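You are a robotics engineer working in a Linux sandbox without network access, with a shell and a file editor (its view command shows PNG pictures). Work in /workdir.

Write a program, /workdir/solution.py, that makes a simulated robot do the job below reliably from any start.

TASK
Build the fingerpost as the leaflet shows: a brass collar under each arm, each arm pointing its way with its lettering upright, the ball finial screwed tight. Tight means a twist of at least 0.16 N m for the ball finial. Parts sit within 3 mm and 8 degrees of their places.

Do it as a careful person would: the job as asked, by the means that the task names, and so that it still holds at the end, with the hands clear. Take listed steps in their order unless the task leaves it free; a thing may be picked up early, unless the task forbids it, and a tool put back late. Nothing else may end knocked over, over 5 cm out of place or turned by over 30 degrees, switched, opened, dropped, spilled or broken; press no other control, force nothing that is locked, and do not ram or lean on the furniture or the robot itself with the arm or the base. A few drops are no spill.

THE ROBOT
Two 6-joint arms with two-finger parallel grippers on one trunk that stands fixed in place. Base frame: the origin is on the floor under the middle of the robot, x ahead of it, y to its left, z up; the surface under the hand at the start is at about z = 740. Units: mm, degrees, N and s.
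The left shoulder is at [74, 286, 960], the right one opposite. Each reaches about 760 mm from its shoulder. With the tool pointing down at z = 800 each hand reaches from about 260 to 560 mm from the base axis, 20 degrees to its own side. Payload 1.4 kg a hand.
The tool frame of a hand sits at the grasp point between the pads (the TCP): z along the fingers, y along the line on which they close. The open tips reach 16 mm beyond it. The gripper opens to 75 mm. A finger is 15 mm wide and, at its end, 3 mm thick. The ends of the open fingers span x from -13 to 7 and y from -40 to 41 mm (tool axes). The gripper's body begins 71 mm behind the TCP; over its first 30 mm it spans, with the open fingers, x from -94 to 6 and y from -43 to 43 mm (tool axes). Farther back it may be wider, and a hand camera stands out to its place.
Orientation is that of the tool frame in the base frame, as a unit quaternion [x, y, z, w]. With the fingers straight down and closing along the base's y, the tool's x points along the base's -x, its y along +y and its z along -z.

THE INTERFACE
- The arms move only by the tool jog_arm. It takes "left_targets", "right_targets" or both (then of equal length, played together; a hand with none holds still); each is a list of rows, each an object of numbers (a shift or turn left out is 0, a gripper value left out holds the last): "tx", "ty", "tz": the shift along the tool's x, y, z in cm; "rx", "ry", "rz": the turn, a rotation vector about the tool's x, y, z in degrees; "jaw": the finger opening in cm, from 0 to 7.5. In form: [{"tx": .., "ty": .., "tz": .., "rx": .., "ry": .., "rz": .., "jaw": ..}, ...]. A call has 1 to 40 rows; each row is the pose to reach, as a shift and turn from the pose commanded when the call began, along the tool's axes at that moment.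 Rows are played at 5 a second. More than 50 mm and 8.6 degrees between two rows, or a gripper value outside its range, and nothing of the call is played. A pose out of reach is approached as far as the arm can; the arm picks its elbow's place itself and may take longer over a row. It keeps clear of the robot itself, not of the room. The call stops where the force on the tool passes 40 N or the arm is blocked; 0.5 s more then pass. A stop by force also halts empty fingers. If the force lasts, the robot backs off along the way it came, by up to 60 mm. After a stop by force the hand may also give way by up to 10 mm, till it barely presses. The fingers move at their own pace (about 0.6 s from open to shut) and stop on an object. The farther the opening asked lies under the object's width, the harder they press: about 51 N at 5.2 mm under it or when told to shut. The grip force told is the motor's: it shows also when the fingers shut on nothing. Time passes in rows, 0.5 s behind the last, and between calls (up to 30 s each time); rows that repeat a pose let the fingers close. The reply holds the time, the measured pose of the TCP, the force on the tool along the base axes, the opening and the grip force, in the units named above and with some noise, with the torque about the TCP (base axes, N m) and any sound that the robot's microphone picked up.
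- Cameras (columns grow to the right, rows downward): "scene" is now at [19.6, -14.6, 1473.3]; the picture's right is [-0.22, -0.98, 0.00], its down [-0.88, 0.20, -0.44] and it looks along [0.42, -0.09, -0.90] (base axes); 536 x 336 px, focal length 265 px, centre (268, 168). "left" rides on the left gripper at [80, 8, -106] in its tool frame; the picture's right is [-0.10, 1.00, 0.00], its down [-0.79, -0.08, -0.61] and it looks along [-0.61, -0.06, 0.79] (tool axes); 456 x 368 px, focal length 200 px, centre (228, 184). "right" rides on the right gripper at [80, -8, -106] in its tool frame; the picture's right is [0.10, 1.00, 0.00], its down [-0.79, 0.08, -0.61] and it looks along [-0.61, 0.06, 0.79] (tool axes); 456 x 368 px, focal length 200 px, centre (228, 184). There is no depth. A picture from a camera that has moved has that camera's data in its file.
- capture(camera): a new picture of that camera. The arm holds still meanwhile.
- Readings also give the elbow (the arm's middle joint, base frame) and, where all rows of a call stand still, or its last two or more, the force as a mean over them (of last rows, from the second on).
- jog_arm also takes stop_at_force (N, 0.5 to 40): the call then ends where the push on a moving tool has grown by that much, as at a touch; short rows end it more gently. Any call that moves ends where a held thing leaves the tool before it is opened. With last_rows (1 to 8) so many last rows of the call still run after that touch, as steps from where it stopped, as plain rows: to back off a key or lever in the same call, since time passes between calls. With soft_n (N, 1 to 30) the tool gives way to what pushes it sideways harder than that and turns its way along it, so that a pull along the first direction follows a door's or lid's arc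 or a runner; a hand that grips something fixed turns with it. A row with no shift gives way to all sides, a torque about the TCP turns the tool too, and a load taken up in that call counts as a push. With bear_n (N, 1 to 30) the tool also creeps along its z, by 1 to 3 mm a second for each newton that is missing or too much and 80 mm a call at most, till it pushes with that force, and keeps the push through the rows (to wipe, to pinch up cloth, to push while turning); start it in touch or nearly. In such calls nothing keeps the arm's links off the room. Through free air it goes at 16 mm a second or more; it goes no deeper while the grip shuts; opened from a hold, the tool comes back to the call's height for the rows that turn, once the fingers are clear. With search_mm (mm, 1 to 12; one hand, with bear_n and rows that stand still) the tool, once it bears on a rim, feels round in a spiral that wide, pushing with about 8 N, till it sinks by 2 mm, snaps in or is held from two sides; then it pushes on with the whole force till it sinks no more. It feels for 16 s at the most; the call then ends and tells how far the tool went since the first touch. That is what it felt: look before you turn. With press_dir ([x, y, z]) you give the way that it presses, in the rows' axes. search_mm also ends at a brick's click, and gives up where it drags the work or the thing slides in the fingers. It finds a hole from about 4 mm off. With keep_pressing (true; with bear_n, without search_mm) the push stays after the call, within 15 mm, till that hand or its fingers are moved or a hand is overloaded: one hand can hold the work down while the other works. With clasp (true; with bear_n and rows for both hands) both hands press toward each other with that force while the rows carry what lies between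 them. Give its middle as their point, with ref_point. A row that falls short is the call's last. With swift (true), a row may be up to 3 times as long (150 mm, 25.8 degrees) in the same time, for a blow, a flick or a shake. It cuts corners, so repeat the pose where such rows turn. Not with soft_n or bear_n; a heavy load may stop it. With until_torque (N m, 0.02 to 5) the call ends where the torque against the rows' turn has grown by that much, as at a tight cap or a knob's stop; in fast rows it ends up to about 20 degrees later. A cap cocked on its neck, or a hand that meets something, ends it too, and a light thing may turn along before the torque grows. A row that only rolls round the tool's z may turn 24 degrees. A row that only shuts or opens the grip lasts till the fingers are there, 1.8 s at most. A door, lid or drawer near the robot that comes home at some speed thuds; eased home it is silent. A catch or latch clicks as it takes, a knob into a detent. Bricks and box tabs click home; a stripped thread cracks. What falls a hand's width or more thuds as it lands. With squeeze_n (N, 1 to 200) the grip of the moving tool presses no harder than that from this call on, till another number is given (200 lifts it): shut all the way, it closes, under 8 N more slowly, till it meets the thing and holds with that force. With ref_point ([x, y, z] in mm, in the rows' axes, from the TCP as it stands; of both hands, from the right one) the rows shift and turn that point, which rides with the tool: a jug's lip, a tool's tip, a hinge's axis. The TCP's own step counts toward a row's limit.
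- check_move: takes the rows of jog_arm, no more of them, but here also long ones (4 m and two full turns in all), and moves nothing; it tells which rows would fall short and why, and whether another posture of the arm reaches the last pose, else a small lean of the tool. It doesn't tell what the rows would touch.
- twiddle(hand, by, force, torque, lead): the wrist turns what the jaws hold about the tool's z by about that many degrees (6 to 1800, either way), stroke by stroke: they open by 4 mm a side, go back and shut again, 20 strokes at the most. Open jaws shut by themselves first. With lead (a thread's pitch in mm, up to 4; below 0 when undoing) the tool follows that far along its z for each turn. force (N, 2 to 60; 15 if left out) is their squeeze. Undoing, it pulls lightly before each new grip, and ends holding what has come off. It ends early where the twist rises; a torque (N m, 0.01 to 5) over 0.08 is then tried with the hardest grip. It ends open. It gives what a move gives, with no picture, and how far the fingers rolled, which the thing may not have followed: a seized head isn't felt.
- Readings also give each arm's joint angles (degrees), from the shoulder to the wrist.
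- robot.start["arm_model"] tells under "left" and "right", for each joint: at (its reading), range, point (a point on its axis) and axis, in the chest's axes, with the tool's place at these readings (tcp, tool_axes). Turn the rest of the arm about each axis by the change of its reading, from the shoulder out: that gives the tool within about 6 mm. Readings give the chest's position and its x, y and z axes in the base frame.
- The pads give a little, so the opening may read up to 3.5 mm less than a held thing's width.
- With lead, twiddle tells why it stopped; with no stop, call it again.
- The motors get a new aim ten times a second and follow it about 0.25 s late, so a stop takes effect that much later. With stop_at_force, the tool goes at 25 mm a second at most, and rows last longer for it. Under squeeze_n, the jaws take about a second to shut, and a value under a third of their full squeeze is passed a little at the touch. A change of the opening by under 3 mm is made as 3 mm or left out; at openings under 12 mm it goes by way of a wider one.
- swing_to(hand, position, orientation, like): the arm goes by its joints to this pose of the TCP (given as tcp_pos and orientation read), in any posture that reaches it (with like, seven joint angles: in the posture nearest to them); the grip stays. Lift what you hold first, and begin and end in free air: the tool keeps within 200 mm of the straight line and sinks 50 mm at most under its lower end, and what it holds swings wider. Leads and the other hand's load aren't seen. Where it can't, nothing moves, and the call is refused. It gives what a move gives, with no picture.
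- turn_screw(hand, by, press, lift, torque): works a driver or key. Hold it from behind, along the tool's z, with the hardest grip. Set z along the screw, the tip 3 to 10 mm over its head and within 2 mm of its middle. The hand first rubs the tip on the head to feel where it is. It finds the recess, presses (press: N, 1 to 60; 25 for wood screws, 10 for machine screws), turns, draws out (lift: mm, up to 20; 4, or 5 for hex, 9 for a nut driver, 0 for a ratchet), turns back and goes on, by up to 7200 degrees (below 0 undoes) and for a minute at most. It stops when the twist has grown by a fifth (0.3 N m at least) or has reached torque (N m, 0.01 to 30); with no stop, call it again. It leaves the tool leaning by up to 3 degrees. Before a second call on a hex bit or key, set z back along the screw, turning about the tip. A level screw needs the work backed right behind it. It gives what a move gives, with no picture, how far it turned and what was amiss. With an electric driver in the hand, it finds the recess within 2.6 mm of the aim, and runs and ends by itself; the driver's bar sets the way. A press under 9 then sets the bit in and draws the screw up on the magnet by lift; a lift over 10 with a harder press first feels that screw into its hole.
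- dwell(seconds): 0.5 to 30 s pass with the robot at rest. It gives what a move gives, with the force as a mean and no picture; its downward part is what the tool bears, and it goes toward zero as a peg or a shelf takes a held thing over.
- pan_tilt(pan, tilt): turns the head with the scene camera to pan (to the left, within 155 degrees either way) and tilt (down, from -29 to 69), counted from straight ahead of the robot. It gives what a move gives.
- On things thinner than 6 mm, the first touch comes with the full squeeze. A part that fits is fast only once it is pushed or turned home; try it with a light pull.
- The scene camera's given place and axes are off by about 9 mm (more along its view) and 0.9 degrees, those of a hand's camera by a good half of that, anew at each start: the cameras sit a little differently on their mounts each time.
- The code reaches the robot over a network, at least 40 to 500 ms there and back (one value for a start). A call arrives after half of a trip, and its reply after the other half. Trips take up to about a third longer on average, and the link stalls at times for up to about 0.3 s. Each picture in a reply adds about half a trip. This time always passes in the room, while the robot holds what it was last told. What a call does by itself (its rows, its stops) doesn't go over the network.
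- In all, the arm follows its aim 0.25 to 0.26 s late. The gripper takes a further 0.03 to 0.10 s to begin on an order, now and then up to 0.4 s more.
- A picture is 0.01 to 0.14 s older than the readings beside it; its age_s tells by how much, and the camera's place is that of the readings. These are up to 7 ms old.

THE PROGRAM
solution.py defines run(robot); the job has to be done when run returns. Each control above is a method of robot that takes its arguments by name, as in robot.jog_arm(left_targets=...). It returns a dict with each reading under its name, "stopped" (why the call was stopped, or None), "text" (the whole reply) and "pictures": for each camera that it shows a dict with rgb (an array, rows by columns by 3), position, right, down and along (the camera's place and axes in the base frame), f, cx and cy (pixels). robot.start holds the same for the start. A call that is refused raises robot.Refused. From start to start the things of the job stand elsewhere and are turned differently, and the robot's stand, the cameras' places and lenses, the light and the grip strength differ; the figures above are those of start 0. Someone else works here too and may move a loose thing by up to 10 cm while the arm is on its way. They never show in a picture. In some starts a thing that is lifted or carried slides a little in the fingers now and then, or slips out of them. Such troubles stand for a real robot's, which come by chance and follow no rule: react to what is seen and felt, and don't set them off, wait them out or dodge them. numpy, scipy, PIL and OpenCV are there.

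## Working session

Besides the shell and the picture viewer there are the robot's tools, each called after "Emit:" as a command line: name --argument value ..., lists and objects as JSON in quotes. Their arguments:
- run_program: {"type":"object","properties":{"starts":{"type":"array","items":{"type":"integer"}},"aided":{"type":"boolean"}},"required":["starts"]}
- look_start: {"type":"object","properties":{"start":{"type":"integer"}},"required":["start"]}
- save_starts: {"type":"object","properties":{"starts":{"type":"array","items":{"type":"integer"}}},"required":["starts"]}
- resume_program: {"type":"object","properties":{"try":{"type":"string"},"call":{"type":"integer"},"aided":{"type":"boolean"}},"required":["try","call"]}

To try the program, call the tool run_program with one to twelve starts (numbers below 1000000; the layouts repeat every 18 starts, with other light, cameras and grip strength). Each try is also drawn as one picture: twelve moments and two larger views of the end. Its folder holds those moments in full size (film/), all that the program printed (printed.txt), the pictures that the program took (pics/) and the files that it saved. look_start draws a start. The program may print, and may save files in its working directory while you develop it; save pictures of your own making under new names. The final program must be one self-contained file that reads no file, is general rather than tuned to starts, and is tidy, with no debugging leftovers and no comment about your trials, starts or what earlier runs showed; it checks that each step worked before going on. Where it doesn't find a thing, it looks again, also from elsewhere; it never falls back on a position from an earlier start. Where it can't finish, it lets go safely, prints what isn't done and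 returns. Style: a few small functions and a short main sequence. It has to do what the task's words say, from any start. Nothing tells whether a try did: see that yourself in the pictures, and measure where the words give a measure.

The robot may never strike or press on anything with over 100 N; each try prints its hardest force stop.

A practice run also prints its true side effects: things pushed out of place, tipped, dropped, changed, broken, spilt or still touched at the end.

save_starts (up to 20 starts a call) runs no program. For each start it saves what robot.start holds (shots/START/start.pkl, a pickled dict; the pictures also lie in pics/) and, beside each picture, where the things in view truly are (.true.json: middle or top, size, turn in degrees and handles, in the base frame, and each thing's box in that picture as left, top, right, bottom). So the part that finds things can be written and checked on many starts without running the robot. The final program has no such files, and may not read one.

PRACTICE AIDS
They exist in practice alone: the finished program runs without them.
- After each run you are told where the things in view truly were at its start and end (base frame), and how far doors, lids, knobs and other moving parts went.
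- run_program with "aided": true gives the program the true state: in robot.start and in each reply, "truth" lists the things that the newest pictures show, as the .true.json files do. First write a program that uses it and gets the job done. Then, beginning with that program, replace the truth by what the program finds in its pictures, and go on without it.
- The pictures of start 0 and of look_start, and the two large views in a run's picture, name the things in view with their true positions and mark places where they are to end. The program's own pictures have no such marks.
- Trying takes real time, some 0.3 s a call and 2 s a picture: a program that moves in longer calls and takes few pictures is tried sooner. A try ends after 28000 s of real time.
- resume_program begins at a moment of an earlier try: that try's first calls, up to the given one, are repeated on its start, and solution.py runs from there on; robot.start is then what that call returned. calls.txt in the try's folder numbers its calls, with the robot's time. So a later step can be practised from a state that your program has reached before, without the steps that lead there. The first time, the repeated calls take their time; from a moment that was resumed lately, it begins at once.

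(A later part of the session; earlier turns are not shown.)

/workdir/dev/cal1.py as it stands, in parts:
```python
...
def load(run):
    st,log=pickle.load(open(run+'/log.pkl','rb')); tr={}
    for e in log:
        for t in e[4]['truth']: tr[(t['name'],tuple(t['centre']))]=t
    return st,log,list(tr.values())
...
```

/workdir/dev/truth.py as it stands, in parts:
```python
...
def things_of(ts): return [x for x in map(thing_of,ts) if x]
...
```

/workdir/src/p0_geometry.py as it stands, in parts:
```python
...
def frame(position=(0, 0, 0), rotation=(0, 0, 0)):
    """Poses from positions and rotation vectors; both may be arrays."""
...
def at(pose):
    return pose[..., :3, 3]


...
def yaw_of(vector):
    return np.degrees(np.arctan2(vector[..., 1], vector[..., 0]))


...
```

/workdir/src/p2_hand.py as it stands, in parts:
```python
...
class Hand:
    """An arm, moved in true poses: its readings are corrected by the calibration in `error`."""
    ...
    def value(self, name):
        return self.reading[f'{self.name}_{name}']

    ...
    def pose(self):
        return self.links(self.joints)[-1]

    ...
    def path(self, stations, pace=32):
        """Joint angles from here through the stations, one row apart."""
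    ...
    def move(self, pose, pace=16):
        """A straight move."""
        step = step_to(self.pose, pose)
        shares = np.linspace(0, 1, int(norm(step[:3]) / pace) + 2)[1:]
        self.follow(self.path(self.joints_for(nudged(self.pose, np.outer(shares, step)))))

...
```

View /tmp/m.png

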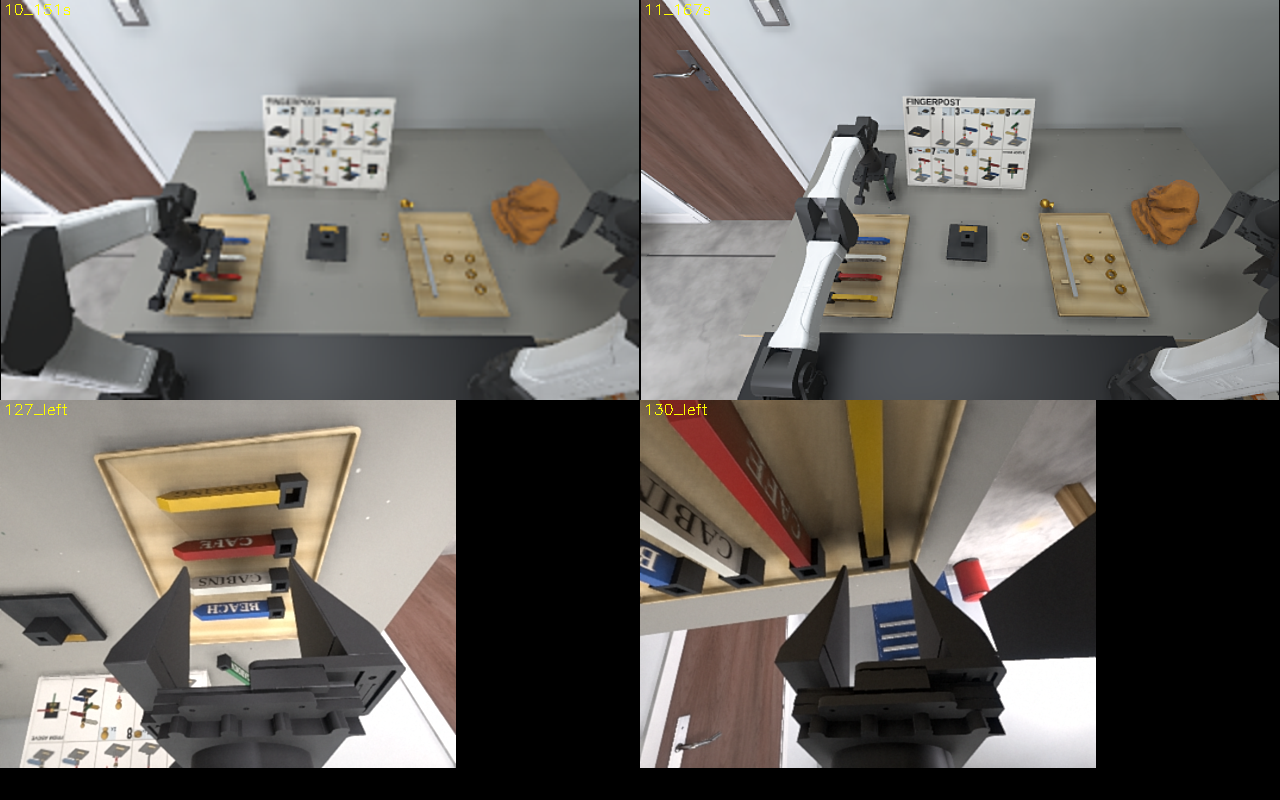

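```bash
cd /workdir/dev; cat > data.py <<'E'
from truth import *
from p2_hand import *
def logs():
    for s in range(18):
        f=glob.glob(f'/workdir/runs/01[678]_start{s}/log.pkl')
        if f: yield (s,*pickle.load(open(f[0],'rb')))
class Fake:
    def __init__(s,st): s.start=st
E
cat > t.py <<'E'
from data import *
D=[]
for s,st,log in logs():
    for h,tag,r,c in log:
        if h=='scene': continue
        D.append((r[h+'_joint angles'][3]-13.77,norm(r[h+'_contact_force'])))
    W=things_of(log[0][3]['truth']); g=lambda k:[t for t in W if t.kind==k]
    f=lambda t,ax:'(%d,%d,%d)'%(*at(t.pose)[:2],yaw_of(t.pose[:3,ax]*(1 if ax==0 else -1)))
    print(s,len(W),'f',round(log[0][3]['pictures']['scene']['f']),round(log[1][3]['pictures']['right']['f']),'green',*[f(t,0) for t in g('green')],'fin',*[f(t,2) for t in g('finial')],'leaf',*[f(t,0) for t in g('leaflet')])
D=np.array(D)
for a,b in ((0,12),(12,16),(16,20),(20,25),(25,30),(30,40),(40,60),(60,180)):
    m=(D[:,0]>=a)&(D[:,0]<b)
    if m.any(): print(a,b,m.sum(),np.percentile(D[m,1],[50,90,100]))
E
python t.py; cat ../runs/01[78]*/printed.txt | grep -v '^ ' | sort | uniq -c
```

```text
0 15 f 265 200 green (616,303,59) fin (510,-479,-41) leaf
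1 15 f 220 200 green (508,284,95) fin (664,-218,-169) leaf
2 15 f 224 200 green (597,352,-64) fin (525,-473,161) leaf
3 15 f 201 200 green (747,298,13) fin (622,-439,-4) leaf
4 15 f 254 200 green (643,221,-108) fin (571,-440,-91) leaf
5 15 f 236 200 green (603,263,-151) fin (579,-341,-100) leaf
6 14 f 205 200 green (688,203,26) fin (758,-327,97) leaf
7 15 f 268 200 green (672,295,-18) fin (566,-395,40) leaf
9 15 f 260 200 green (694,328,26) fin (771,-310,-33) leaf
10 15 f 266 200 green (685,383,9) fin (748,-256,40) leaf
11 15 f 274 200 green (680,253,-136) fin (722,-262,-176) leaf
12 15 f 240 200 green (602,494,-85) fin (685,-183,6) leaf
13 15 f 275 200 green (685,469,136) fin (626,-347,87) leaf
14 15 f 220 200 green (755,394,-106) fin (646,-278,-177) leaf
15 15 f 213 200 green (708,486,102) fin (667,-163,-30) leaf
16 15 f 272 200 green (546,323,75) fin (590,-337,-46) leaf
17 15 f 239 200 green (637,189,-95) fin (638,-308,-134) leaf
0 12 3 [ 9.7 10.2 10.4]
12 16 14 [ 8.8 13.3 15.3]
16 20 31 [11.8 14.7 15.6]
20 25 43 [10.6 15.1 16.9]
25 30 51 [10.3 14.8 16.4]
30 40 79 [ 8.5 13.6 15. ]
40 60 104 [ 7.6 11.7 15. ]
60 180 352 [ 4.1  7.8 11.3]
      1 Traceback (most recent call last):
      1 p0_geometry.Trouble: stopped in row 2 (left hand): the force on the tool passed its limit at 40 N (the readings are from after the stop); the commanded pose is now the measured one
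```

```bash
cd /workdir; cat > solution.py <<'E'
import sys; sys.path.insert(0,'/workdir/dev')
from truth import *
from p2_hand import *
def run(robot):
    print(robot.start['text'])
    h=Hand.__new__(Hand); h.robot,h.name,h.reading=robot,'left',robot.start; h.shoulder=np.array([60.,300,960]); h.error=np.zeros(15)
    T=h.pose
    def rep(t): print(t,at(h.pose),h.joints,h.value('contact_force'),h.value('moment'))
    rep('0')
    for k in range(8):
        try: h.move(frame((1.5,0,2))@h.pose)
        except Trouble as e: print(e)
        rep('m')
    robot.capture(camera='left')
E
```

```text
(no output)
```

Emit:
resume_program --try "runs/017_start8" --call 111 --aided true

```text
start 8: the program ran to its end; ended at 176 s after 9 calls; force stops 5, the hardest at 40 N; side effects: none; picture: runs/019_start8/film.png
truly, at the start (base frame, mm): iron signpost foot middle [442.0, -6.0, 762.0], turned 86.0 degrees; square post middle [388.0, -290.0, 758.0], turned 90.0 degrees; brass collar middle [292.0, -325.0, 750.0], turned -99.0 degrees; blue sign arm middle [441.0, 302.0, 757.0], turned -91.0 degrees; brass collar middle [298.0, -420.0, 750.0], turned 90.0 degrees; yellow sign arm middle [267.0, 306.0, 757.0], turned -91.0 degrees; brass collar middle [388.0, -360.0, 750.0], turned 90.0 degrees; green sign arm middle [674.0, 285.0, 753.0], turned 26.0 degrees; brass collar middle [388.0, -420.0, 750.0], turned 90.0 degrees; red sign arm middle [325.0, 305.0, 757.0], turned -91.0 degrees; brass collar middle [461.0, -185.0, 746.0], turned -161.0 degrees; white sign arm middle [383.0, 303.0, 757.0], turned -91.0 degrees; ball finial middle [582.0, -270.0, 755.0], turned -104.0 degrees; sign arm tray middle [383.0, 302.0, 746.0], turned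 -91.0 degrees; collar tray middle [388.0, -355.0, 746.0], turned -90.0 degrees
truly, at the end (base frame, mm): iron signpost foot middle [442.0, -6.0, 762.0], turned 86.0 degrees; square post middle [388.0, -290.0, 758.0], turned 90.0 degrees; brass collar middle [340.0, -408.0, 750.0], turned -102.0 degrees; blue sign arm middle [441.0, 302.0, 757.0], turned -91.0 degrees; brass collar middle [298.0, -420.0, 750.0], turned 90.0 degrees; yellow sign arm middle [267.0, 306.0, 757.0], turned -91.0 degrees; brass collar middle [388.0, -360.0, 750.0], turned 90.0 degrees; green sign arm middle [674.0, 285.0, 753.0], turned 26.0 degrees; brass collar middle [388.0, -420.0, 750.0], turned 90.0 degrees; red sign arm middle [325.0, 305.0, 757.0], turned -91.0 degrees; brass collar middle [461.0, -185.0, 746.0], turned -161.0 degrees; white sign arm middle [383.0, 303.0, 757.0], turned -91.0 degrees; ball finial middle [582.0, -270.0, 755.0], turned -104.0 degrees; sign arm tray middle [383.0, 302.0, 746.0], turned -91.0 degrees; collar tray middle [388.0, -355.0, 746.0], turned -90.0 degrees; fingerpost leaflet middle [762.0, -5.0, 873.0], turned -93.0 degrees
time: 165.4
left_tcp_pos: [639.8, 285.2, 818.1]
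left_orientation: [0.001, 0.978, 0.001, 0.208]
left_contact_force: [-0.4, -0.5, -1.3]
left_moment: [0.0, 0.09, 0.0]
left_gripper_width: 75.0
left_finger_force: 0.1
left_joint angles: [1.5, 71.9, 0.0, 28.8, 55.4, 90.7, 1.3]
left_elbow: [331.0, 293.0, 1042.0]
right_tcp_pos: [282.5, -520.9, 983.9]
right_orientation: [0.38, 0.919, -0.037, 0.098]
right_contact_force: [0.8, -1.0, 0.6]
right_moment: [-0.02, -0.02, -0.03]
right_gripper_width: 75.0
right_finger_force: 0.1
right_joint angles: [-45.0, 7.5, 0.0, 94.9, 65.6, 89.6, 0.0]
right_elbow: [98.8, -337.9, 1222.1]
left joints allow a turn about the tool's z of: [120.0, -120.0]
chest position: [0.1, 0.1, 960.2]
chest axes: [[1.0, 0.0, 0.0001], [0.0, 1.0, 0.0], [-0.0001, 0.0, 1.0]]
head pan, tilt: [-0.1, 52.1]
0 [639.8 285.2 818.1] [-1.6 71.8 15.3 68.9 -0.7 -1.3] [-0.4, -0.5, -1.3] [0.0, 0.09, 0.0]
stopped in row 1 (left hand): the force on the tool passed its limit at 40 N (the readings are from after the stop); the commanded pose is now the measured one
m [633.  286.3 809.5] [-1.5 72.3 15.8 69.8 -0.7 -1.3] [8.1, 0.0, -0.7] [0.0, 0.08, 0.03]
m [640.3 286.2 825.7] [-1.5 71.3 14.6 69.8 -0.7 -1.3] [-11.6, 1.0, -1.4] [-0.05, -0.12, 0.0]
stopped in row 1 (left hand): the force on the tool passed its limit at 40 N (the readings are from after the stop); the commanded pose is now the measured one
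m [616.  287.4 789.4] [-1.4 74.5 15.2 72.9 -0.8 -1.3] [-17.3, 0.3, -3.8] [-0.04, 0.07, 0.01]
m [618.5 286.7 794.2] [-1.5 73.8 15.7 72.4 -0.7 -1.4] [-4.1, 0.6, -4.4] [0.01, 0.08, 0.0]
stopped in row 1 (left hand): the force on the tool passed its limit at 40 N (the readings are from after the stop); the commanded pose is now the measured one
m [614.1 287.2 791.4] [-1.4 73.4 16.8 72.5 -0.8 -1.3] [12.3, -0.5, -0.2] [0.01, 0.04, -0.02]
m [617.  286.4 799.6] [-1.5 73.5 15.  73.6 -0.7 -1.4] [1.2, 0.2, -1.2] [0.0, 0.01, -0.03]
stopped in row 1 (left hand): the force on the tool passed its limit at 40 N (the readings are from after the stop); the commanded pose is now the measured one
m [594.5 288.1 770.3] [-1.4 76.4 15.3 76.5 -0.6 -1.3] [-3.2, 0.8, -3.2] [-0.06, 0.02, 0.02]
stopped in row 1 (left hand): the force on the tool passed its limit at 40 N (the readings are from after the stop); the commanded pose is now the measured one
m [594.8 288.4 774.2] [-1.3 75.8 15.7 76.5 -0.6 -1.3] [14.2, -0.3, -2.4] [0.02, 0.11, -0.01]
```

```bash
cd /workdir; ls; ls src dev; wc -l src/* dev/*.py; cat src/p0_geometry.py
```

```text
dev
pics
runs
shots
solution.py
src
start0
dev:
__pycache__
aid.py
base.py
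cal.pkl
cal1.py
cal2.py
cal3.py
cal4.py
data.py
lay.py
m0.png
m1.png
mont.py
t.py
truth.py
v.png
v2.png
v3.png
vis0.py

src:
__pycache__
p0_geometry.py
p2_hand.py
      0 src/__pycache__
    236 src/p0_geometry.py
    119 src/p2_hand.py
     21 dev/aid.py
     56 dev/base.py
     50 dev/cal1.py
     40 dev/cal2.py
     33 dev/cal3.py
     23 dev/cal4.py
      8 dev/data.py
     13 dev/lay.py
     20 dev/mont.py
     13 dev/t.py
     25 dev/truth.py
     74 dev/vis0.py
    731 total
"""Builds the fingerpost of the leaflet: post, five collars and arms in turn, ball finial.

The head camera finds the parts; the hand cameras measure them by fitting solid models to their
edges. Poses are 4x4 matrices in millimetres, angles are in degrees.
"""
import cv2
import numpy as np
from numpy.linalg import inv, norm
from scipy.optimize import least_squares
from scipy.spatial import ConvexHull
from scipy.spatial.transform import Rotation

TABLE = 740.0
# The leaflet's arms from the bottom up, with their ways from the foot's brass plate.
ARMS = {'blue': 90, 'yellow': -90, 'green': 0, 'red': 90, 'white': -90}
BOSS, POST_TOP, STUD, TIER = 44, 234, 10, 38
X, Y, Z = np.eye(3)


class Trouble(Exception):
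    """A step did not work."""


# ---------------------------------------------------------------- poses

def frame(position=(0, 0, 0), rotation=(0, 0, 0)):
    """Poses from positions and rotation vectors; both may be arrays."""
    position, rotation = np.broadcast_arrays(np.asarray(position, float), np.radians(rotation))
    pose = np.zeros(position.shape[:-1] + (4, 4))
    matrices = Rotation.from_rotvec(rotation.reshape(-1, 3).copy()).as_matrix()
    pose[..., :3, :3] = matrices.reshape(position.shape + (3,))
    pose[..., :3, 3], pose[..., 3, 3] = position, 1
    return pose


def turn(axis, angle):
    return frame(rotation=np.multiply.outer(angle, axis))


def at(pose):
    return pose[..., :3, 3]


def rotation_of(pose):
    vectors = Rotation.from_matrix(pose[..., :3, :3].reshape(-1, 3, 3)).as_rotvec(degrees=True)
    return vectors.reshape(pose.shape[:-2] + (3,))


def yaw_of(vector):
    return np.degrees(np.arctan2(vector[..., 1], vector[..., 0]))


def apply(pose, points):
    return points @ np.swapaxes(pose[..., :3, :3], -1, -2) + pose[..., None, :3, 3]


def nudged(pose, step):
    """The pose shifted by step[:3] and turned about its own origin by step[3:]."""
    step = np.asarray(step, float)
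    return frame(at(pose) + step[..., :3], step[..., 3:]) @ frame(-at(pose)) @ pose


def step_to(start, end):
    return np.concatenate([at(end) - at(start), rotation_of(end @ inv(start))], -1)


def raised(pose, height):
    return frame(np.multiply.outer(height, Z)) @ pose


def products(*factors):
    """Every product of one pose from each factor."""
    poses = np.eye(4)[None]
    for factor in factors:
        poses = (poses[:, None] @ np.reshape(factor, (-1, 4, 4))).reshape(-1, 4, 4)
    return poses


def grid(*axes):
    return np.stack(np.meshgrid(*axes, indexing='ij'), -1).reshape(-1, len(axes)).astype(float)


DOWN = turn(Y, 180)


# ---------------------------------------------------------------- shapes

class Solid:
    """A convex piece: corners, face planes, and edges with the normals of their two faces."""

    def __init__(self, paint, points):
        hull = ConvexHull(points)
        self.paint, self.corners = paint, hull.points[hull.vertices]
        self.planes = np.unique(hull.equations.round(5), axis=0)
        normals = hull.equations[:, :3]
        self.edges = np.array([[*hull.points[np.delete(face, k)], normals[i], normals[j]]
                               for i, face in enumerate(hull.simplices)
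                               for k, j in enumerate(hull.neighbors[i])
                               if i < j and normals[i] @ normals[j] < 0.9999])


def box(paint, xs, ys, zs):
    return Solid(paint, grid(xs, ys, zs))


def square(paint, side, zs):
    return box(paint, (-side / 2, side / 2), (-side / 2, side / 2), zs)


def lathe(paint, profile):
    points = np.array([(1.005 * radius, 0, z) for radius, z in profile])
    return Solid(paint, apply(turn(Z, np.arange(0, 360, 15)), points).reshape(-1, 3))


def sign_arm(colour):
    blade = np.vstack([grid((12, 116), (-6, 6), (-13, 13)), grid([130], (-6, 6), [0])])
    return [Solid(colour, blade), square('dark', 24, (-13, 13)),
            square('hole', 13, (13, 13.1)), square('hole', 13, (-13.1, -13))]


def fingers(opening):
    """The two fingers in the tool frame, each as its tip and its root."""
    sections = [grid(xs, (opening / 2, opening / 2 + thick), [z]) for xs, thick, z in
                (((-3, 6.5), 3, 15.5), ((-25, 9), 5.5, -15), ((-60, 14), 20, -66))]
    return [Solid('dark', np.vstack(sections[i:i + 2]) * (1, side, 1))
            for i in (0, 1) for side in (1, -1)]


# Origins: under the foot (x to its brass plate), on top of the post's square part, and in the
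# middle of a collar, of an arm's hub (x along the blade) and of the finial's ball.
SHAPES = {
    'foot': [square('dark', 120, (0, 12)), box('brass', (28, 48), (-25, 25), (12, 12.3)),
             square('dark', 38, (12, BOSS)), square('hole', 13, (BOSS, BOSS + 0.1))],
    'post': [square('steel', 12, (-220, 0)), lathe('steel', [(3, 0), (3, STUD)])],
    'collar': [lathe('brass', [(13, -6), (13, 6)]), lathe('hole', [(9, 6), (9, 6.1)]),
               lathe('hole', [(9, -6.1), (9, -6)])],
    'finial': [lathe('brass', [(16 * np.sin(a), 16 * np.cos(a)) for a in np.linspace(0, np.pi, 13)]),
               lathe('brass', [(12, -26), (12, -23), (7, -14)])],
    'tray': [box('wood', (-160, 160), (-115, 115), (0, 4))]
    + [box('wood', (156 * s, 160 * s), (-115, 115), (4, 13)) for s in (1, -1)]
    + [box('wood', (-160, 160), (111 * s, 115 * s), (4, 13)) for s in (1, -1)],
    'rests': [box('wood', (x - 5, x + 5), (-20, 20), (4, 12)) for x in (-75, 75)],
    'leaflet': [Solid('white', np.vstack([grid((0, 193), (-210, 210), [0]), grid([135], (-210, 210), [265])]))],
    **{colour: sign_arm(colour) for colour in ARMS}}
BODY = box('dark', (-94, 14), (-45, 45), (-104, -62))


def corners_of(kind):
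    return np.vstack([solid.corners for solid in SHAPES[kind]])


def twins(kind):
    """The turns that leave a part's shape as it is."""
    pitch = {'collar': 15, 'finial': 15, 'post': 90, 'foot': 90}.get(kind, 360)
    return turn(Z, np.arange(0, 360, pitch))


class Thing:
    def __init__(self, kind, pose):
        self.kind, self.pose = kind, pose

    @property
    def middle(self):
        corners = corners_of(self.kind)
        return apply(self.pose, (corners.min(0) + corners.max(0))[None] / 2)[0]


def hand_spheres(opening):
    """Spheres (x, y, z, radius) that fill the hand, in the tool frame."""
    spheres = [(x, side * (opening / 2 + radius), z, radius) for side in (1, -1)
               for z, back, front, radius in ((14, -2, 5, 1.6), (7, -7, 5.5, 2), (0, -12, 6, 2.3), (-15, -22, 6, 3),
                                              (-30, -31, 5, 5.5), (-44, -38, 4, 8), (-58, -46, 4, 10))
               for x in np.linspace(back, front, 2 + int((front - back) / 13))]
    spheres += [(*p, 22) for p in grid((-72, -42, -12), (-22, 0, 22), [-86])]
    spheres += [(-44, 0, -128, 38), (-44, 0, -166, 40), (22, 0, -114, 11), (44, 0, -114, 11),
                (66, 0, -114, 11), (86, 8, -113, 16), (86, -8, -113, 16)]
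    return np.array(spheres)


def part_spheres(kind, pose):
    """Points along a part's edges, as spheres without size."""
    edges = np.vstack([solid.edges for solid in SHAPES[kind]])
    points = np.vstack([np.linspace(a, b, 2 + int(norm(b - a) / 10)) for a, b, _, _ in edges])
    points = points[np.unique(np.floor(points / 8), axis=0, return_index=True)[1]]
    return np.c_[apply(pose, points), np.zeros(len(points))]


def clearance(poses, spheres, things):
    """For each pose, the least gap between the spheres carried by it and the things, up to 60 mm."""
    points = apply(poses, spheres[:, :3])
    radii = np.broadcast_to(spheres[:, 3], points.shape[:-1])
    gaps = np.full(radii.shape, 60.0)
    for thing in things:
        local = apply(inv(thing.pose), points)
        for solid in SHAPES[thing.kind]:
            outside = np.maximum(solid.corners.min(0) - local, local - solid.corners.max(0))
            bound = norm(np.maximum(outside, 0), axis=-1) - radii
            near = bound < gaps
            depth = (local[near] @ solid.planes[:, :3].T + solid.planes[:, 3]).max(-1) - radii[near]
            gaps[near] = np.minimum(gaps[near], np.where(depth > 0, np.maximum(depth, bound[near]), depth))
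    return gaps.min(-1)


def headroom(poses, spheres):
    """For each pose, how far the lowest of its spheres is above the table."""
    return (apply(poses, spheres[:, :3])[..., 2] - spheres[:, 3]).min(-1) - TABLE


# ---------------------------------------------------------------- arm kinematics

UPPER, FORE, WRIST, GRIPPER = 264.0, 252.2, 74.0, np.array([44.2, 0, 166.3])
LINKS = ((Z, 20 * X), (Y, UPPER * Z), (Y, FORE * Z), (Y, WRIST * Z), (X, 0 * Z), (Z, GRIPPER))
LOWEST, HIGHEST = np.array([-100, -35, 0, -74, -88, -118]), np.array([100, 110, 158, 102, 88, 118])


def link_poses(shoulder, joints):
    """The poses at the ends of the six links; the last is the tool's."""
    poses = [frame(shoulder)]
    for i, (axis, link) in enumerate(LINKS):
        poses.append(poses[-1] @ turn(axis, joints[..., i]) @ frame(link))
    return poses[1:]


def joints_for(shoulder, pose):
    """The joint angles for tool poses, elbow up; the elbow's is negative beyond the reach."""
    wrist = at(pose @ frame(-GRIPPER)) - shoulder
    swing = yaw_of(wrist)
    rest = Rotation.from_matrix((turn(Z, -swing) @ pose)[..., :3, :3].reshape(-1, 3, 3))
    pitch, lean, roll = rest.as_euler('YXZ').T.reshape((3,) + swing.shape)
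    out = norm(wrist[..., :2], axis=-1) - 20 - WRIST * np.sin(pitch)
    up = wrist[..., 2] - WRIST * np.cos(pitch)
    cosine = (out ** 2 + up ** 2 - UPPER ** 2 - FORE ** 2) / (2 * UPPER * FORE)
    bend = np.arccos(np.clip(cosine, -1, 1))
    lift = np.arctan2(out, up) - np.arctan2(FORE * np.sin(bend), UPPER + FORE * np.cos(bend))
    return np.degrees(np.stack([np.radians(swing), lift, np.where(cosine > 1, 1 - cosine, bend),
                                pitch % (2 * np.pi) - lift - bend, lean, roll], -1))wc: src/__pycache__: Is a directory
```

```bash
cd /workdir; cat src/p2_hand.py; cat dev/truth.py dev/data.py; cat dev/vis0.py
```

```text
from p0_geometry import *
# ---------------------------------------------------------------- one arm with its hand

FOREARM = np.array([(0, 0, z, 42) for z in np.linspace(-FORE, 0, 6)] + [(0, 0, 30, 42)])


def camera_pose(picture):
    axes = np.transpose([picture['right'], picture['down'], picture['along']])
    return frame(picture['position'], Rotation.from_matrix(axes).as_rotvec(degrees=True))


class Hand:
    """An arm, moved in true poses: its readings are corrected by the calibration in `error`."""

    def __init__(self, robot, name):
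        self.robot, self.name, self.reading = robot, name, robot.start
        self.side = 1 if name == 'left' else -1
        self.shoulder = np.array([60.0, 300 * self.side, 960])
        self.error = np.zeros(15)  # joint offsets, shift of the shoulder, shift and turn of the camera
        self.mount = inv(self.read_pose) @ camera_pose(robot.start['pictures'][name])
        self.held = None  # a Thing, posed in the tool frame

    def value(self, name):
        return self.reading[f'{self.name}_{name}']

    @property
    def read_pose(self):
        return frame(self.value('tcp_pos'), Rotation.from_quat(self.value('orientation')).as_rotvec(degrees=True))

    @property
    def joints(self):
        return joints_for(self.shoulder, self.read_pose)

    @property
    def pose(self):
        return self.links(self.joints)[-1]

    @property
    def opening(self):
        return self.value('gripper_width')

    def links(self, joints):
        return link_poses(self.shoulder + self.error[6:9], joints + self.error[:6])

    def joints_for(self, poses):
        return joints_for(self.shoulder + self.error[6:9], poses) - self.error[:6]

    def strain(self, poses):
        """A cost for being near the joints' limits; infinite out of reach."""
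        joints = self.joints_for(poses)
        slack = np.minimum(joints - LOWEST, HIGHEST - joints)
        return np.where(slack.min(-1) > 4, np.exp(-np.maximum(slack, 0) / 10).sum(-1), np.inf)

    def gaps(self, joints, things):
        """The room round the hand, its load and the forearm at these joint angles."""
        links, spheres = self.links(joints), hand_spheres(self.opening)
        if self.held:
            spheres = np.vstack([spheres, part_spheres(self.held.kind, self.held.pose)])
        return np.min([clearance(links[5], spheres, things), headroom(links[5], spheres),
                       clearance(links[2], FOREARM, things)], 0)

    def jog(self, rows, **options):
        self.reading = self.robot.jog_arm(**{self.name + '_targets': rows}, **options)
        if self.reading['stopped']:
            raise Trouble(self.reading['stopped'])

    def jaw(self, opening, squeeze=200):
        self.jog([{'jaw': min(opening, 75) / 10}], squeeze_n=squeeze)

    def path(self, stations, pace=32):
        """Joint angles from here through the stations, one row apart."""
        path = [self.joints]
        for station in stations:
            poses = link_poses(self.shoulder, np.linspace(path[-1], station, 9))[-1]
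            steps = step_to(poses[:-1], poses[1:])
            rows = 8 * max(norm(steps[:, :3], axis=1).max() / pace, norm(steps[:, 3:], axis=1).max() / 6.5)
            path += list(np.linspace(path[-1], station, int(rows) + 2)[1:])
        return np.array(path[1:])

    def follow(self, path):
        """Plays joint angles as rows; each call starts from the measured pose, which undoes the sag."""
        for piece in np.array_split(path, 1 + len(path) // 24):
            local = inv(self.read_pose) @ link_poses(self.shoulder, piece)[-1]
            rows = np.c_[at(local) / 10, rotation_of(local)].tolist()
            self.jog([dict(zip(('tx', 'ty', 'tz', 'rx', 'ry', 'rz'), row)) for row in rows])

    def move(self, pose, pace=16):
        """A straight move."""
        step = step_to(self.pose, pose)
        shares = np.linspace(0, 1, int(norm(step[:3]) / pace) + 2)[1:]
        self.follow(self.path(self.joints_for(nudged(self.pose, np.outer(shares, step)))))

    def settle(self, pose, within=1.0):
        for _ in range(5):
            step = step_to(self.pose, pose)
            if norm(step[:3]) < within and norm(step[3:]) < within:
                break
            self.move(pose)

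    def travel(self, pose, things):
        """Goes to a pose through free air, by a detour where the direct way is not clear."""
        start, end = self.joints, self.joints_for(pose)
        wanted = min(18, self.gaps(np.array([start, end]), things).min() - 1)
        random = np.random.default_rng(0)
        routes = [[end]]
        for spread in np.linspace(5, 30, 150):
            shares = np.sort(random.random(1 + int(random.random() < spread / 30)))
            stations = start + np.outer(shares, end - start) + random.normal(0, spread, (len(shares), 6))
            routes.append([*np.clip(stations, LOWEST + 4, HIGHEST - 4), end])
        for route in routes:
            fine = self.path(route, 14)
            if self.gaps(fine, things).min() >= wanted:
                return self.follow(self.path(route))
        raise Trouble('no free way for the arm')

    def park(self, things):
        home = frame(self.shoulder) @ turn(Z, 45 * self.side) @ frame((310, 0, 25)) @ turn(Y, -12) @ DOWN
        if norm(at(self.pose) - at(home)) > 40:
            self.travel(home, things)
import sys,json,glob,pickle; sys.path.insert(0,'/workdir/src')
from p0_geometry import *
np.set_printoptions(precision=1,suppress=True,linewidth=220)
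def thing_of(t):
    n=t['name']; c=np.array(t['centre'],float)
    if t.get('size') is None: return None
    yaw,tilt=t['yaw'],t['tilt']; R=turn(Z,yaw)
    if 'foot' in n: return Thing('foot',frame(c-22*Z)@turn(Z,yaw-90))
    if n.endswith('sign arm'): return Thing(n.split()[0],frame(c)@R@turn(X,tilt)@frame(-59*X))
    if 'collar' in n and 'tray' not in n: return Thing('collar',frame(c)@R@turn(X,tilt))
    if 'post' in n and 'leaflet' not in n: return Thing('post',frame(c)@R@turn(X,tilt)@frame(105*Z))
    if 'finial' in n: return Thing('finial',frame(c)@R@turn(X,-tilt)@frame(5*Z))
    if 'tray' in n: return Thing('tray',frame([c[0],c[1],740])@turn(Z,yaw+90))
    if 'leaflet' in n: return Thing('leaflet',frame([c[0],c[1],740])@turn(Z,yaw+90)@frame(-96.5*X))
def things_of(ts): return [x for x in map(thing_of,ts) if x]
def layout(s):
    tr={}
    for f in glob.glob(f'/workdir/shots/{s}/pics/*.true.json'):
        for t in json.load(open(f))['things']: tr[(t['name'],tuple(t['centre']))]=t
    return things_of(tr.values())
if __name__=='__main__':
  for s in range(18):
    L=layout(s); g=lambda k:[t for t in L if t.kind==k]
    f=lambda t,ax:'(%d,%d,%d)'%(*at(t.pose)[:2],yaw_of(t.pose[:3,ax]*(1 if ax==0 else -1)))
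    print(s,'foot',*[f(t,0) for t in g('foot')],'green',*[f(t,0) for t in g('green')],'fin',*[f(t,2) for t in g('finial')],'leaf',*[f(t,0) for t in g('leaflet')],'trays',*[f(t,0) for t in g('tray')],'collars',*sorted(['(%d,%d)'%tuple(at(t.pose)[:2]) for t in g('collar') if at(t.pose)[2]<748]))
from truth import *
from p2_hand import *
def logs():
    for s in range(18):
        f=glob.glob(f'/workdir/runs/01[678]_start{s}/log.pkl')
        if f: yield (s,*pickle.load(open(f[0],'rb')))
class Fake:
    def __init__(s,st): s.start=st
from base import *
import cv2
from scipy.optimize import least_squares
import os; GAM=float(os.environ.get('GAM',1))
class View:
    def __init__(s,pic):
        M=np.array([pic['right'],pic['down'],pic['along']],float).T; u,_,v=np.linalg.svd(M)
        s.R,s.p=u@v,np.array(pic['position'],float); s.f=pic['f']; s.c=np.array([pic['cx'],pic['cy']])-0.5
        s.rgb=np.asarray(pic['rgb']); s.img=cv2.GaussianBlur((s.rgb.astype('f4')/255+.01)**GAM,(0,0),0.6); s.free=None; s.k=0
    def px(s,P,R=None,p=None):
        Q=(P-(s.p if p is None else p))@(s.R if R is None else R); x=Q[...,:2]/np.maximum(Q[...,2:],1)
        return s.c+s.f*x*(1+s.k*(x*x).sum(-1,keepdims=True))
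def prism(poly,z0,z1,R=np.eye(3),p=0,hole=False):
    """edges (a,b,n1,n2) and planes of a convex prism with ccw outline poly"""
    poly=np.array(poly,float); n=len(poly); E=[];N=[]
    for i in range(n):
        d=poly[(i+1)%n]-poly[i]; N.append(np.r_[d[1],-d[0],0]/np.hypot(*d))
    up=np.array([0,0,1.])
    for i in range(n):
        a,b=poly[i],poly[(i+1)%n]
        if hole: E.append((np.r_[a,z1],np.r_[b,z1],up,up)); continue
        E+= [(np.r_[a,z1],np.r_[b,z1],up,N[i]),(np.r_[a,z0],np.r_[b,z0],-up,N[i]),(np.r_[a,z0],np.r_[a,z1],N[i-1],N[i])]
    E=np.array(E)@R.T; E[:,:2]+=p
    if hole: return E,None
    PN=np.array(N+[up,-up]); PP=np.array([np.r_[a,0] for a in poly]+[up*z1,up*z0])@R.T+p; PN=PN@R.T
    return E,(PN,(PN*PP).sum(1))
def rect(a,b,x=0,y=0): return [(x+a/2,y+b/2),(x-a/2,y+b/2),(x-a/2,y-b/2),(x+a/2,y-b/2)]
def circ(r,n=24): a=np.arange(n)*2*np.pi/n; return np.c_[np.cos(a),np.sin(a)]*r*(1+(np.pi/n)**2/3)
def samples(parts,v,step=3):
    """indices (edge, fraction) of the visible sample points"""
    E=np.vstack([e for e,_ in parts])
    f1=((v.p-E[:,0])*E[:,2]).sum(1)>0; f2=((v.p-E[:,0])*E[:,3]).sum(1)>0
    smooth=((E[:,2]*E[:,3]).sum(1)>0.9)&~(np.abs(E[:,2]-E[:,3]).sum(1)<1e-9)
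    vis=np.where(smooth,f1^f2,f1|f2)
    L=np.minimum(np.linalg.norm(v.px(E[:,0])-v.px(E[:,1]),axis=1),400)
    n=np.where(vis,np.maximum(1,(L/step).astype(int)),0)
    i=np.repeat(np.arange(len(E)),n); t=np.concatenate([(np.arange(k)+1)/(k+1) for k in n])
    P=E[i,0]+(E[i,1]-E[i,0])*t[:,None]; u=v.px(P); H,W=v.rgb.shape[:2]
    ok=(u[:,0]>3)&(u[:,0]<W-4)&(u[:,1]>3)&(u[:,1]<H-4)&((P-v.p)@v.R[:,2]>20)
    if v.free is not None: ok&=v.free[np.clip(u[:,1].astype(int),0,H-1),np.clip(u[:,0].astype(int),0,W-1)]
    D=v.p-P; D/=np.linalg.norm(D,axis=1)[:,None]
    for _,pl in parts:
        if pl is None: continue
        a=D@pl[0].T; b=pl[1]-0.15-P@pl[0].T; a=np.where(abs(a)<1e-9,1e-9,a); s=b/a
        lo=np.where(a<0,s,0).max(1); hi=np.where(a>0,s,1e9).min(1); ok&=~(lo<hi)
    return i[ok],t[ok]
def points(parts,i,t):
    E=np.vstack([e for e,_ in parts]); d=E[i,1]-E[i,0]
    return E[i,0]+d*t[:,None],d/np.linalg.norm(d,axis=1)[:,None]
def profile(v,P,T,r):
    u=v.px(P); t=v.px(P+T*.3)-u; t/=np.linalg.norm(t,axis=1)[:,None]+1e-9; n=np.c_[-t[:,1],t[:,0]]
    o=np.arange(-r-1,r+1.01,.5); g=0
    for k in (-1,0,1):
        q=(u+k*t)[:,None]+n[:,None]*o[None,:,None]
        g=g+cv2.remap(v.img,q[...,0].astype('f4'),q[...,1].astype('f4'),cv2.INTER_CUBIC,borderMode=cv2.BORDER_REPLICATE)/3
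    return u,n,o[1:-1],np.linalg.norm(g[:,2:]-g[:,:-2],axis=2)
def match(v,P,T,r):
    u,n,o,m=profile(v,P,T,r)
    a,b,c=m[:,:-2],m[:,1:-1],m[:,2:]; o=o[1:-1]
    sc=np.where((b>=a)&(b>=c)&(b>0.02),np.sqrt(b)*np.exp(-.5*(o/(r*.7))**2),0); j=sc.argmax(1); k=np.arange(len(j))
    a,b,c=a[k,j],b[k,j],c[k,j]; d=o[j]+.25*(a-c)/np.minimum(a-2*b+c,-1e-6)
    return u+n*d[:,None],n,np.where(sc[k,j]>0,np.minimum(b/.08,1),0)
def align(v,P,T,r):
    gx=cv2.Sobel(v.img,cv2.CV_32F,1,0)/4; gy=cv2.Sobel(v.img,cv2.CV_32F,0,1)/4
    u=v.px(P); t=v.px(P+T*.3)-u; b=np.round(np.arctan2(t[:,1],t[:,0])/np.pi*8).astype(int)%8; S=0
    for k in range(8):
        a=k*np.pi/8; m=np.linalg.norm(-np.sin(a)*gx+np.cos(a)*gy,axis=2)-np.linalg.norm(np.cos(a)*gx+np.sin(a)*gy,axis=2)
        m=np.pad(cv2.GaussianBlur(np.clip(m,0,.15),(0,0),1.5),r+1)
        for x,y in np.round(u[b==k]).astype(int): S=S+m[y+1:y+2*r+2,x+1:x+2*r+2]
    y,x=np.unravel_index(S.argmax(),S.shape); return np.array([x-r,y-r])
def draw(v,P,s=2,col=(0,255,0),im=None):
    if im is None: im=cv2.resize((255*(v.rgb[...,::-1]/255.)**.7).astype('u1'),None,fx=s,fy=s,interpolation=cv2.INTER_CUBIC)
    for x,y in (v.px(P)+.5)*s-.5: cv2.circle(im,(int(round(x)),int(round(y))),0 if s<3 else 1,col,-1)
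    return im
```

```bash
cd /workdir; cat dev/cal3.py dev/cal4.py; cat dev/mont.py; cat solution.py; ls runs; ls shots
```

```text
from cal1 import *
def chain(q):
    # q: az,j2,j3,j4,side,j6 in degrees (convention of ik)
    R=Rz(q[0]); P=[np.zeros(3)]; A=[R[:,2]]
    p=R@[20,0,0]; P.append(p); A.append(R[:,1]); R=R@Ry(q[1]); p=p+R@[0,0,264]; P.append(p); A.append(R[:,1])
    R=R@Ry(q[2]-13.77); p=p+R@[0,0,252.2]; P.append(p); A.append(R[:,1]); R=R@Ry(q[3]+13.77); p=p+R@[0,0,74]; P.append(p); A.append(-R[:,0])
    R=R@Rx(-q[4]); P.append(p); A.append(R[:,2]); R=R@Rz(q[5]); p=p+R@[44.2,0,166.3]
    return np.array(P),np.array(A),p,R
def feats(q):
    P,A,p,R=chain(q); J=np.c_[A,np.cross(A,p-P)*np.pi/180]
    com=[(1.2,(P[1]+P[2])/2,2),(1.0,(P[2]+P[3])/2,3),(.45,(P[3]+P[4])/2,4),(.4,P[4],5),(.7,p+R@[-30,0,-90],6)]
    tau=np.array([sum(A[j]@np.cross((c-P[j])/1000,[0,0,-9.81*m]) for m,c,n in com if j<n) for j in range(6)])
    return J,tau,p,R
if __name__=='__main__':
  for run in sys.argv[1:]:
    st,log,tr=load(run); cams=pickle.load(open(run+'/cams2.pkl','rb'))
    for h in('left','right'):
        X=[];Y=[];Wt=[];T=[]
        for k,hh,Rc,pc,C in cams:
            if hh!=h: continue
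            v=View(log[k][4]['pictures'][h]); pm,Rm=pose(log[k][3],h); q=ik(h,pm,Rm)[0]; J,tau,p,R=feats(q)
            y=np.r_[rv(Rc@v.R.T),pc-v.p]; lev=v.p-pm
            Jc=np.c_[J[:,:3],J[:,3:]+np.cross(J[:,:3],lev)*np.pi/180].T
            mount=np.block([[Rm,np.zeros((3,3))],[np.zeros((3,3)),Rm]])
            B=np.block([[Rc,np.zeros((3,3))],[np.zeros((3,3)),np.eye(3)]]); Cw=B@C@B.T*1+np.diag([.05]*3+[.3]*3)**2
            L=np.linalg.cholesky(np.linalg.inv(Cw)).T
            X.append(np.c_[Jc,mount,(Jc*tau)[:,1:],(Jc*np.tanh(tau/.05))[:,3:],Jc*np.radians(q-[0,25,85,65,0,0]),np.eye(6)]);Y.append(y);Wt.append(L);T.append(tau)
        X,Y,Wt=map(np.array,(X,Y,Wt))
        for name,use in(('off',range(12)),('off+comp',range(17)),('+back',range(20)),('comp+scale',list(range(17))+list(range(20,26))),('comp+base',list(range(17))+list(range(26,32)))):
            use=list(use); sg=np.r_[[3]*6,[.5]*3,[4]*3,[3]*5,[2]*3,[3]*6,[1]*3,[5]*3][use]
            A=(Wt@X[:,:,use]).reshape(-1,len(use)); b=(Wt@Y[...,None]).ravel()
            x=np.linalg.solve(A.T@A+np.diag(1/sg**2),A.T@b); r=Y-X[:,:,use]@x
            print(run[-7:],h,name,'chi %.2f'%np.sqrt(np.mean((A@x-b)**2)),'rms',np.round(r.std(0),1),'\n     ',np.round(x[:6],1),np.round(x[6:12],1),np.round(x[12:],2))
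from cal3 import *
def corr(h,x,pm,Rm):
    J,tau,p,R=feats(ik(h,pm,Rm)[0]); d=J.T@(x[:6]+np.r_[0,0,0,x[15:18]]*tau)
    return pm+d[3:]+x[6:9],rm(d[:3])@Rm
def fitcal(run,h):
    st,log,tr=load(run); cams=[c for c in pickle.load(open(run+'/cams2.pkl','rb')) if c[1]==h]
    data=[(View(log[c[0]][4]['pictures'][h]),pose(log[c[0]][3],h),c) for c in cams]
    def f(x,raw=False):
        out=[]
        for v,(pm,Rm),(k,_,Rc,pc,C) in data:
            p,R=corr(h,x,pm,Rm); Rp=R@rm(x[9:12])@Rm.T@v.R; pp=p+R@(Rm.T@(v.p-pm)+x[12:15])
            e=np.r_[rv(Rp.T@Rc),pc-pp]; L=np.linalg.cholesky(np.linalg.inv(C+np.diag([.05]*3+[.3]*3)**2)).T
            out.append(e if raw else L@e)
        return np.array(out) if raw else np.r_[np.ravel(out),x/np.r_[[1,1,1,3,1,3],[8]*3,[.5]*3,[4]*3,[1.5]*3]]
    x=least_squares(f,np.zeros(18),loss='cauchy',f_scale=1.5).x
    print(run[-7:],h,x.round(1),'mad',np.median(abs(f(x,True)),0).round(2).tolist()); return x
if __name__=='__main__':
    C={(s,h):fitcal(f'../runs/005_start{s}',h) for s in(0,4,22) for h in('left','right')}
    pickle.dump(C,open('cal.pkl','wb'))
    for a in (0,15,25,35,45):
        for x in (343,443,520): k=ik('right',[x,-340,765],Ry(a)@DOWN); print(a,x,k and k[0],k and round(k[1]))
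    for az in (0,20,44,61,80):
        k=ik('right',[369,0,830],Rz(az)@Ry(-65)@DOWN); print(az,k and k[0],k and round(k[1]))
import cv2,glob,numpy as np,sys,os
# mont.py out cols scale [crop=x0,y0,x1,y1] files...
out,cols,s=sys.argv[1],int(sys.argv[2]),float(sys.argv[3]); fs=sys.argv[4:]
crop=None;gain=1
while '=' in fs[0]:
    k,v=fs[0].split('='); fs=fs[1:]
    if k=='crop': crop=[int(x) for x in v.split(',')]
    if k=='gamma': gain=float(v)
ims=[]
for f in fs:
    im=cv2.imread(f)
    if crop: im=im[crop[1]:crop[3],crop[0]:crop[2]]
    if gain!=1: im=(255*(im/255.)**gain).astype('u1')
    im=cv2.resize(im,None,fx=s,fy=s,interpolation=cv2.INTER_CUBIC if s>1 else cv2.INTER_AREA)
    cv2.putText(im,os.path.basename(f)[:-4],(3,14),0,0.5,(0,255,255),1)
    ims.append(im)
H=max(i.shape[0] for i in ims);W=max(i.shape[1] for i in ims)
ims=[cv2.copyMakeBorder(i,0,H-i.shape[0],0,W-i.shape[1],0) for i in ims]
while len(ims)%cols: ims.append(ims[0]*0)
cv2.imwrite(out,np.vstack([np.hstack(ims[i:i+cols]) for i in range(0,len(ims),cols)]))
import sys; sys.path.insert(0,'/workdir/dev')
from truth import *
from p2_hand import *
def run(robot):
    print(robot.start['text'])
    h=Hand.__new__(Hand); h.robot,h.name,h.reading=robot,'left',robot.start; h.shoulder=np.array([60.,300,960]); h.error=np.zeros(15)
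    T=h.pose
    def rep(t): print(t,at(h.pose),h.joints,h.value('contact_force'),h.value('moment'))
    rep('0')
    for k in range(8):
        try: h.move(frame((1.5,0,2))@h.pose)
        except Trouble as e: print(e)
        rep('m')
    robot.capture(camera='left')
002_start1
003_start0
004_start0
005_start0
005_start22
005_start4
006_start0
007_start0
008_start0
009_start0
010_start0
011_start0
012_start0
013_start0
014_start0
015_start0
016_start1
016_start14
016_start3
016_start6
017_start0
017_start10
017_start11
017_start12
017_start13
017_start15
017_start2
017_start4
017_start5
017_start7
017_start8
017_start9
018_start16
018_start17
019_start8
0
1
10
11
12
13
14
15
16
17
2
3
4
5
6
7
8
9
```

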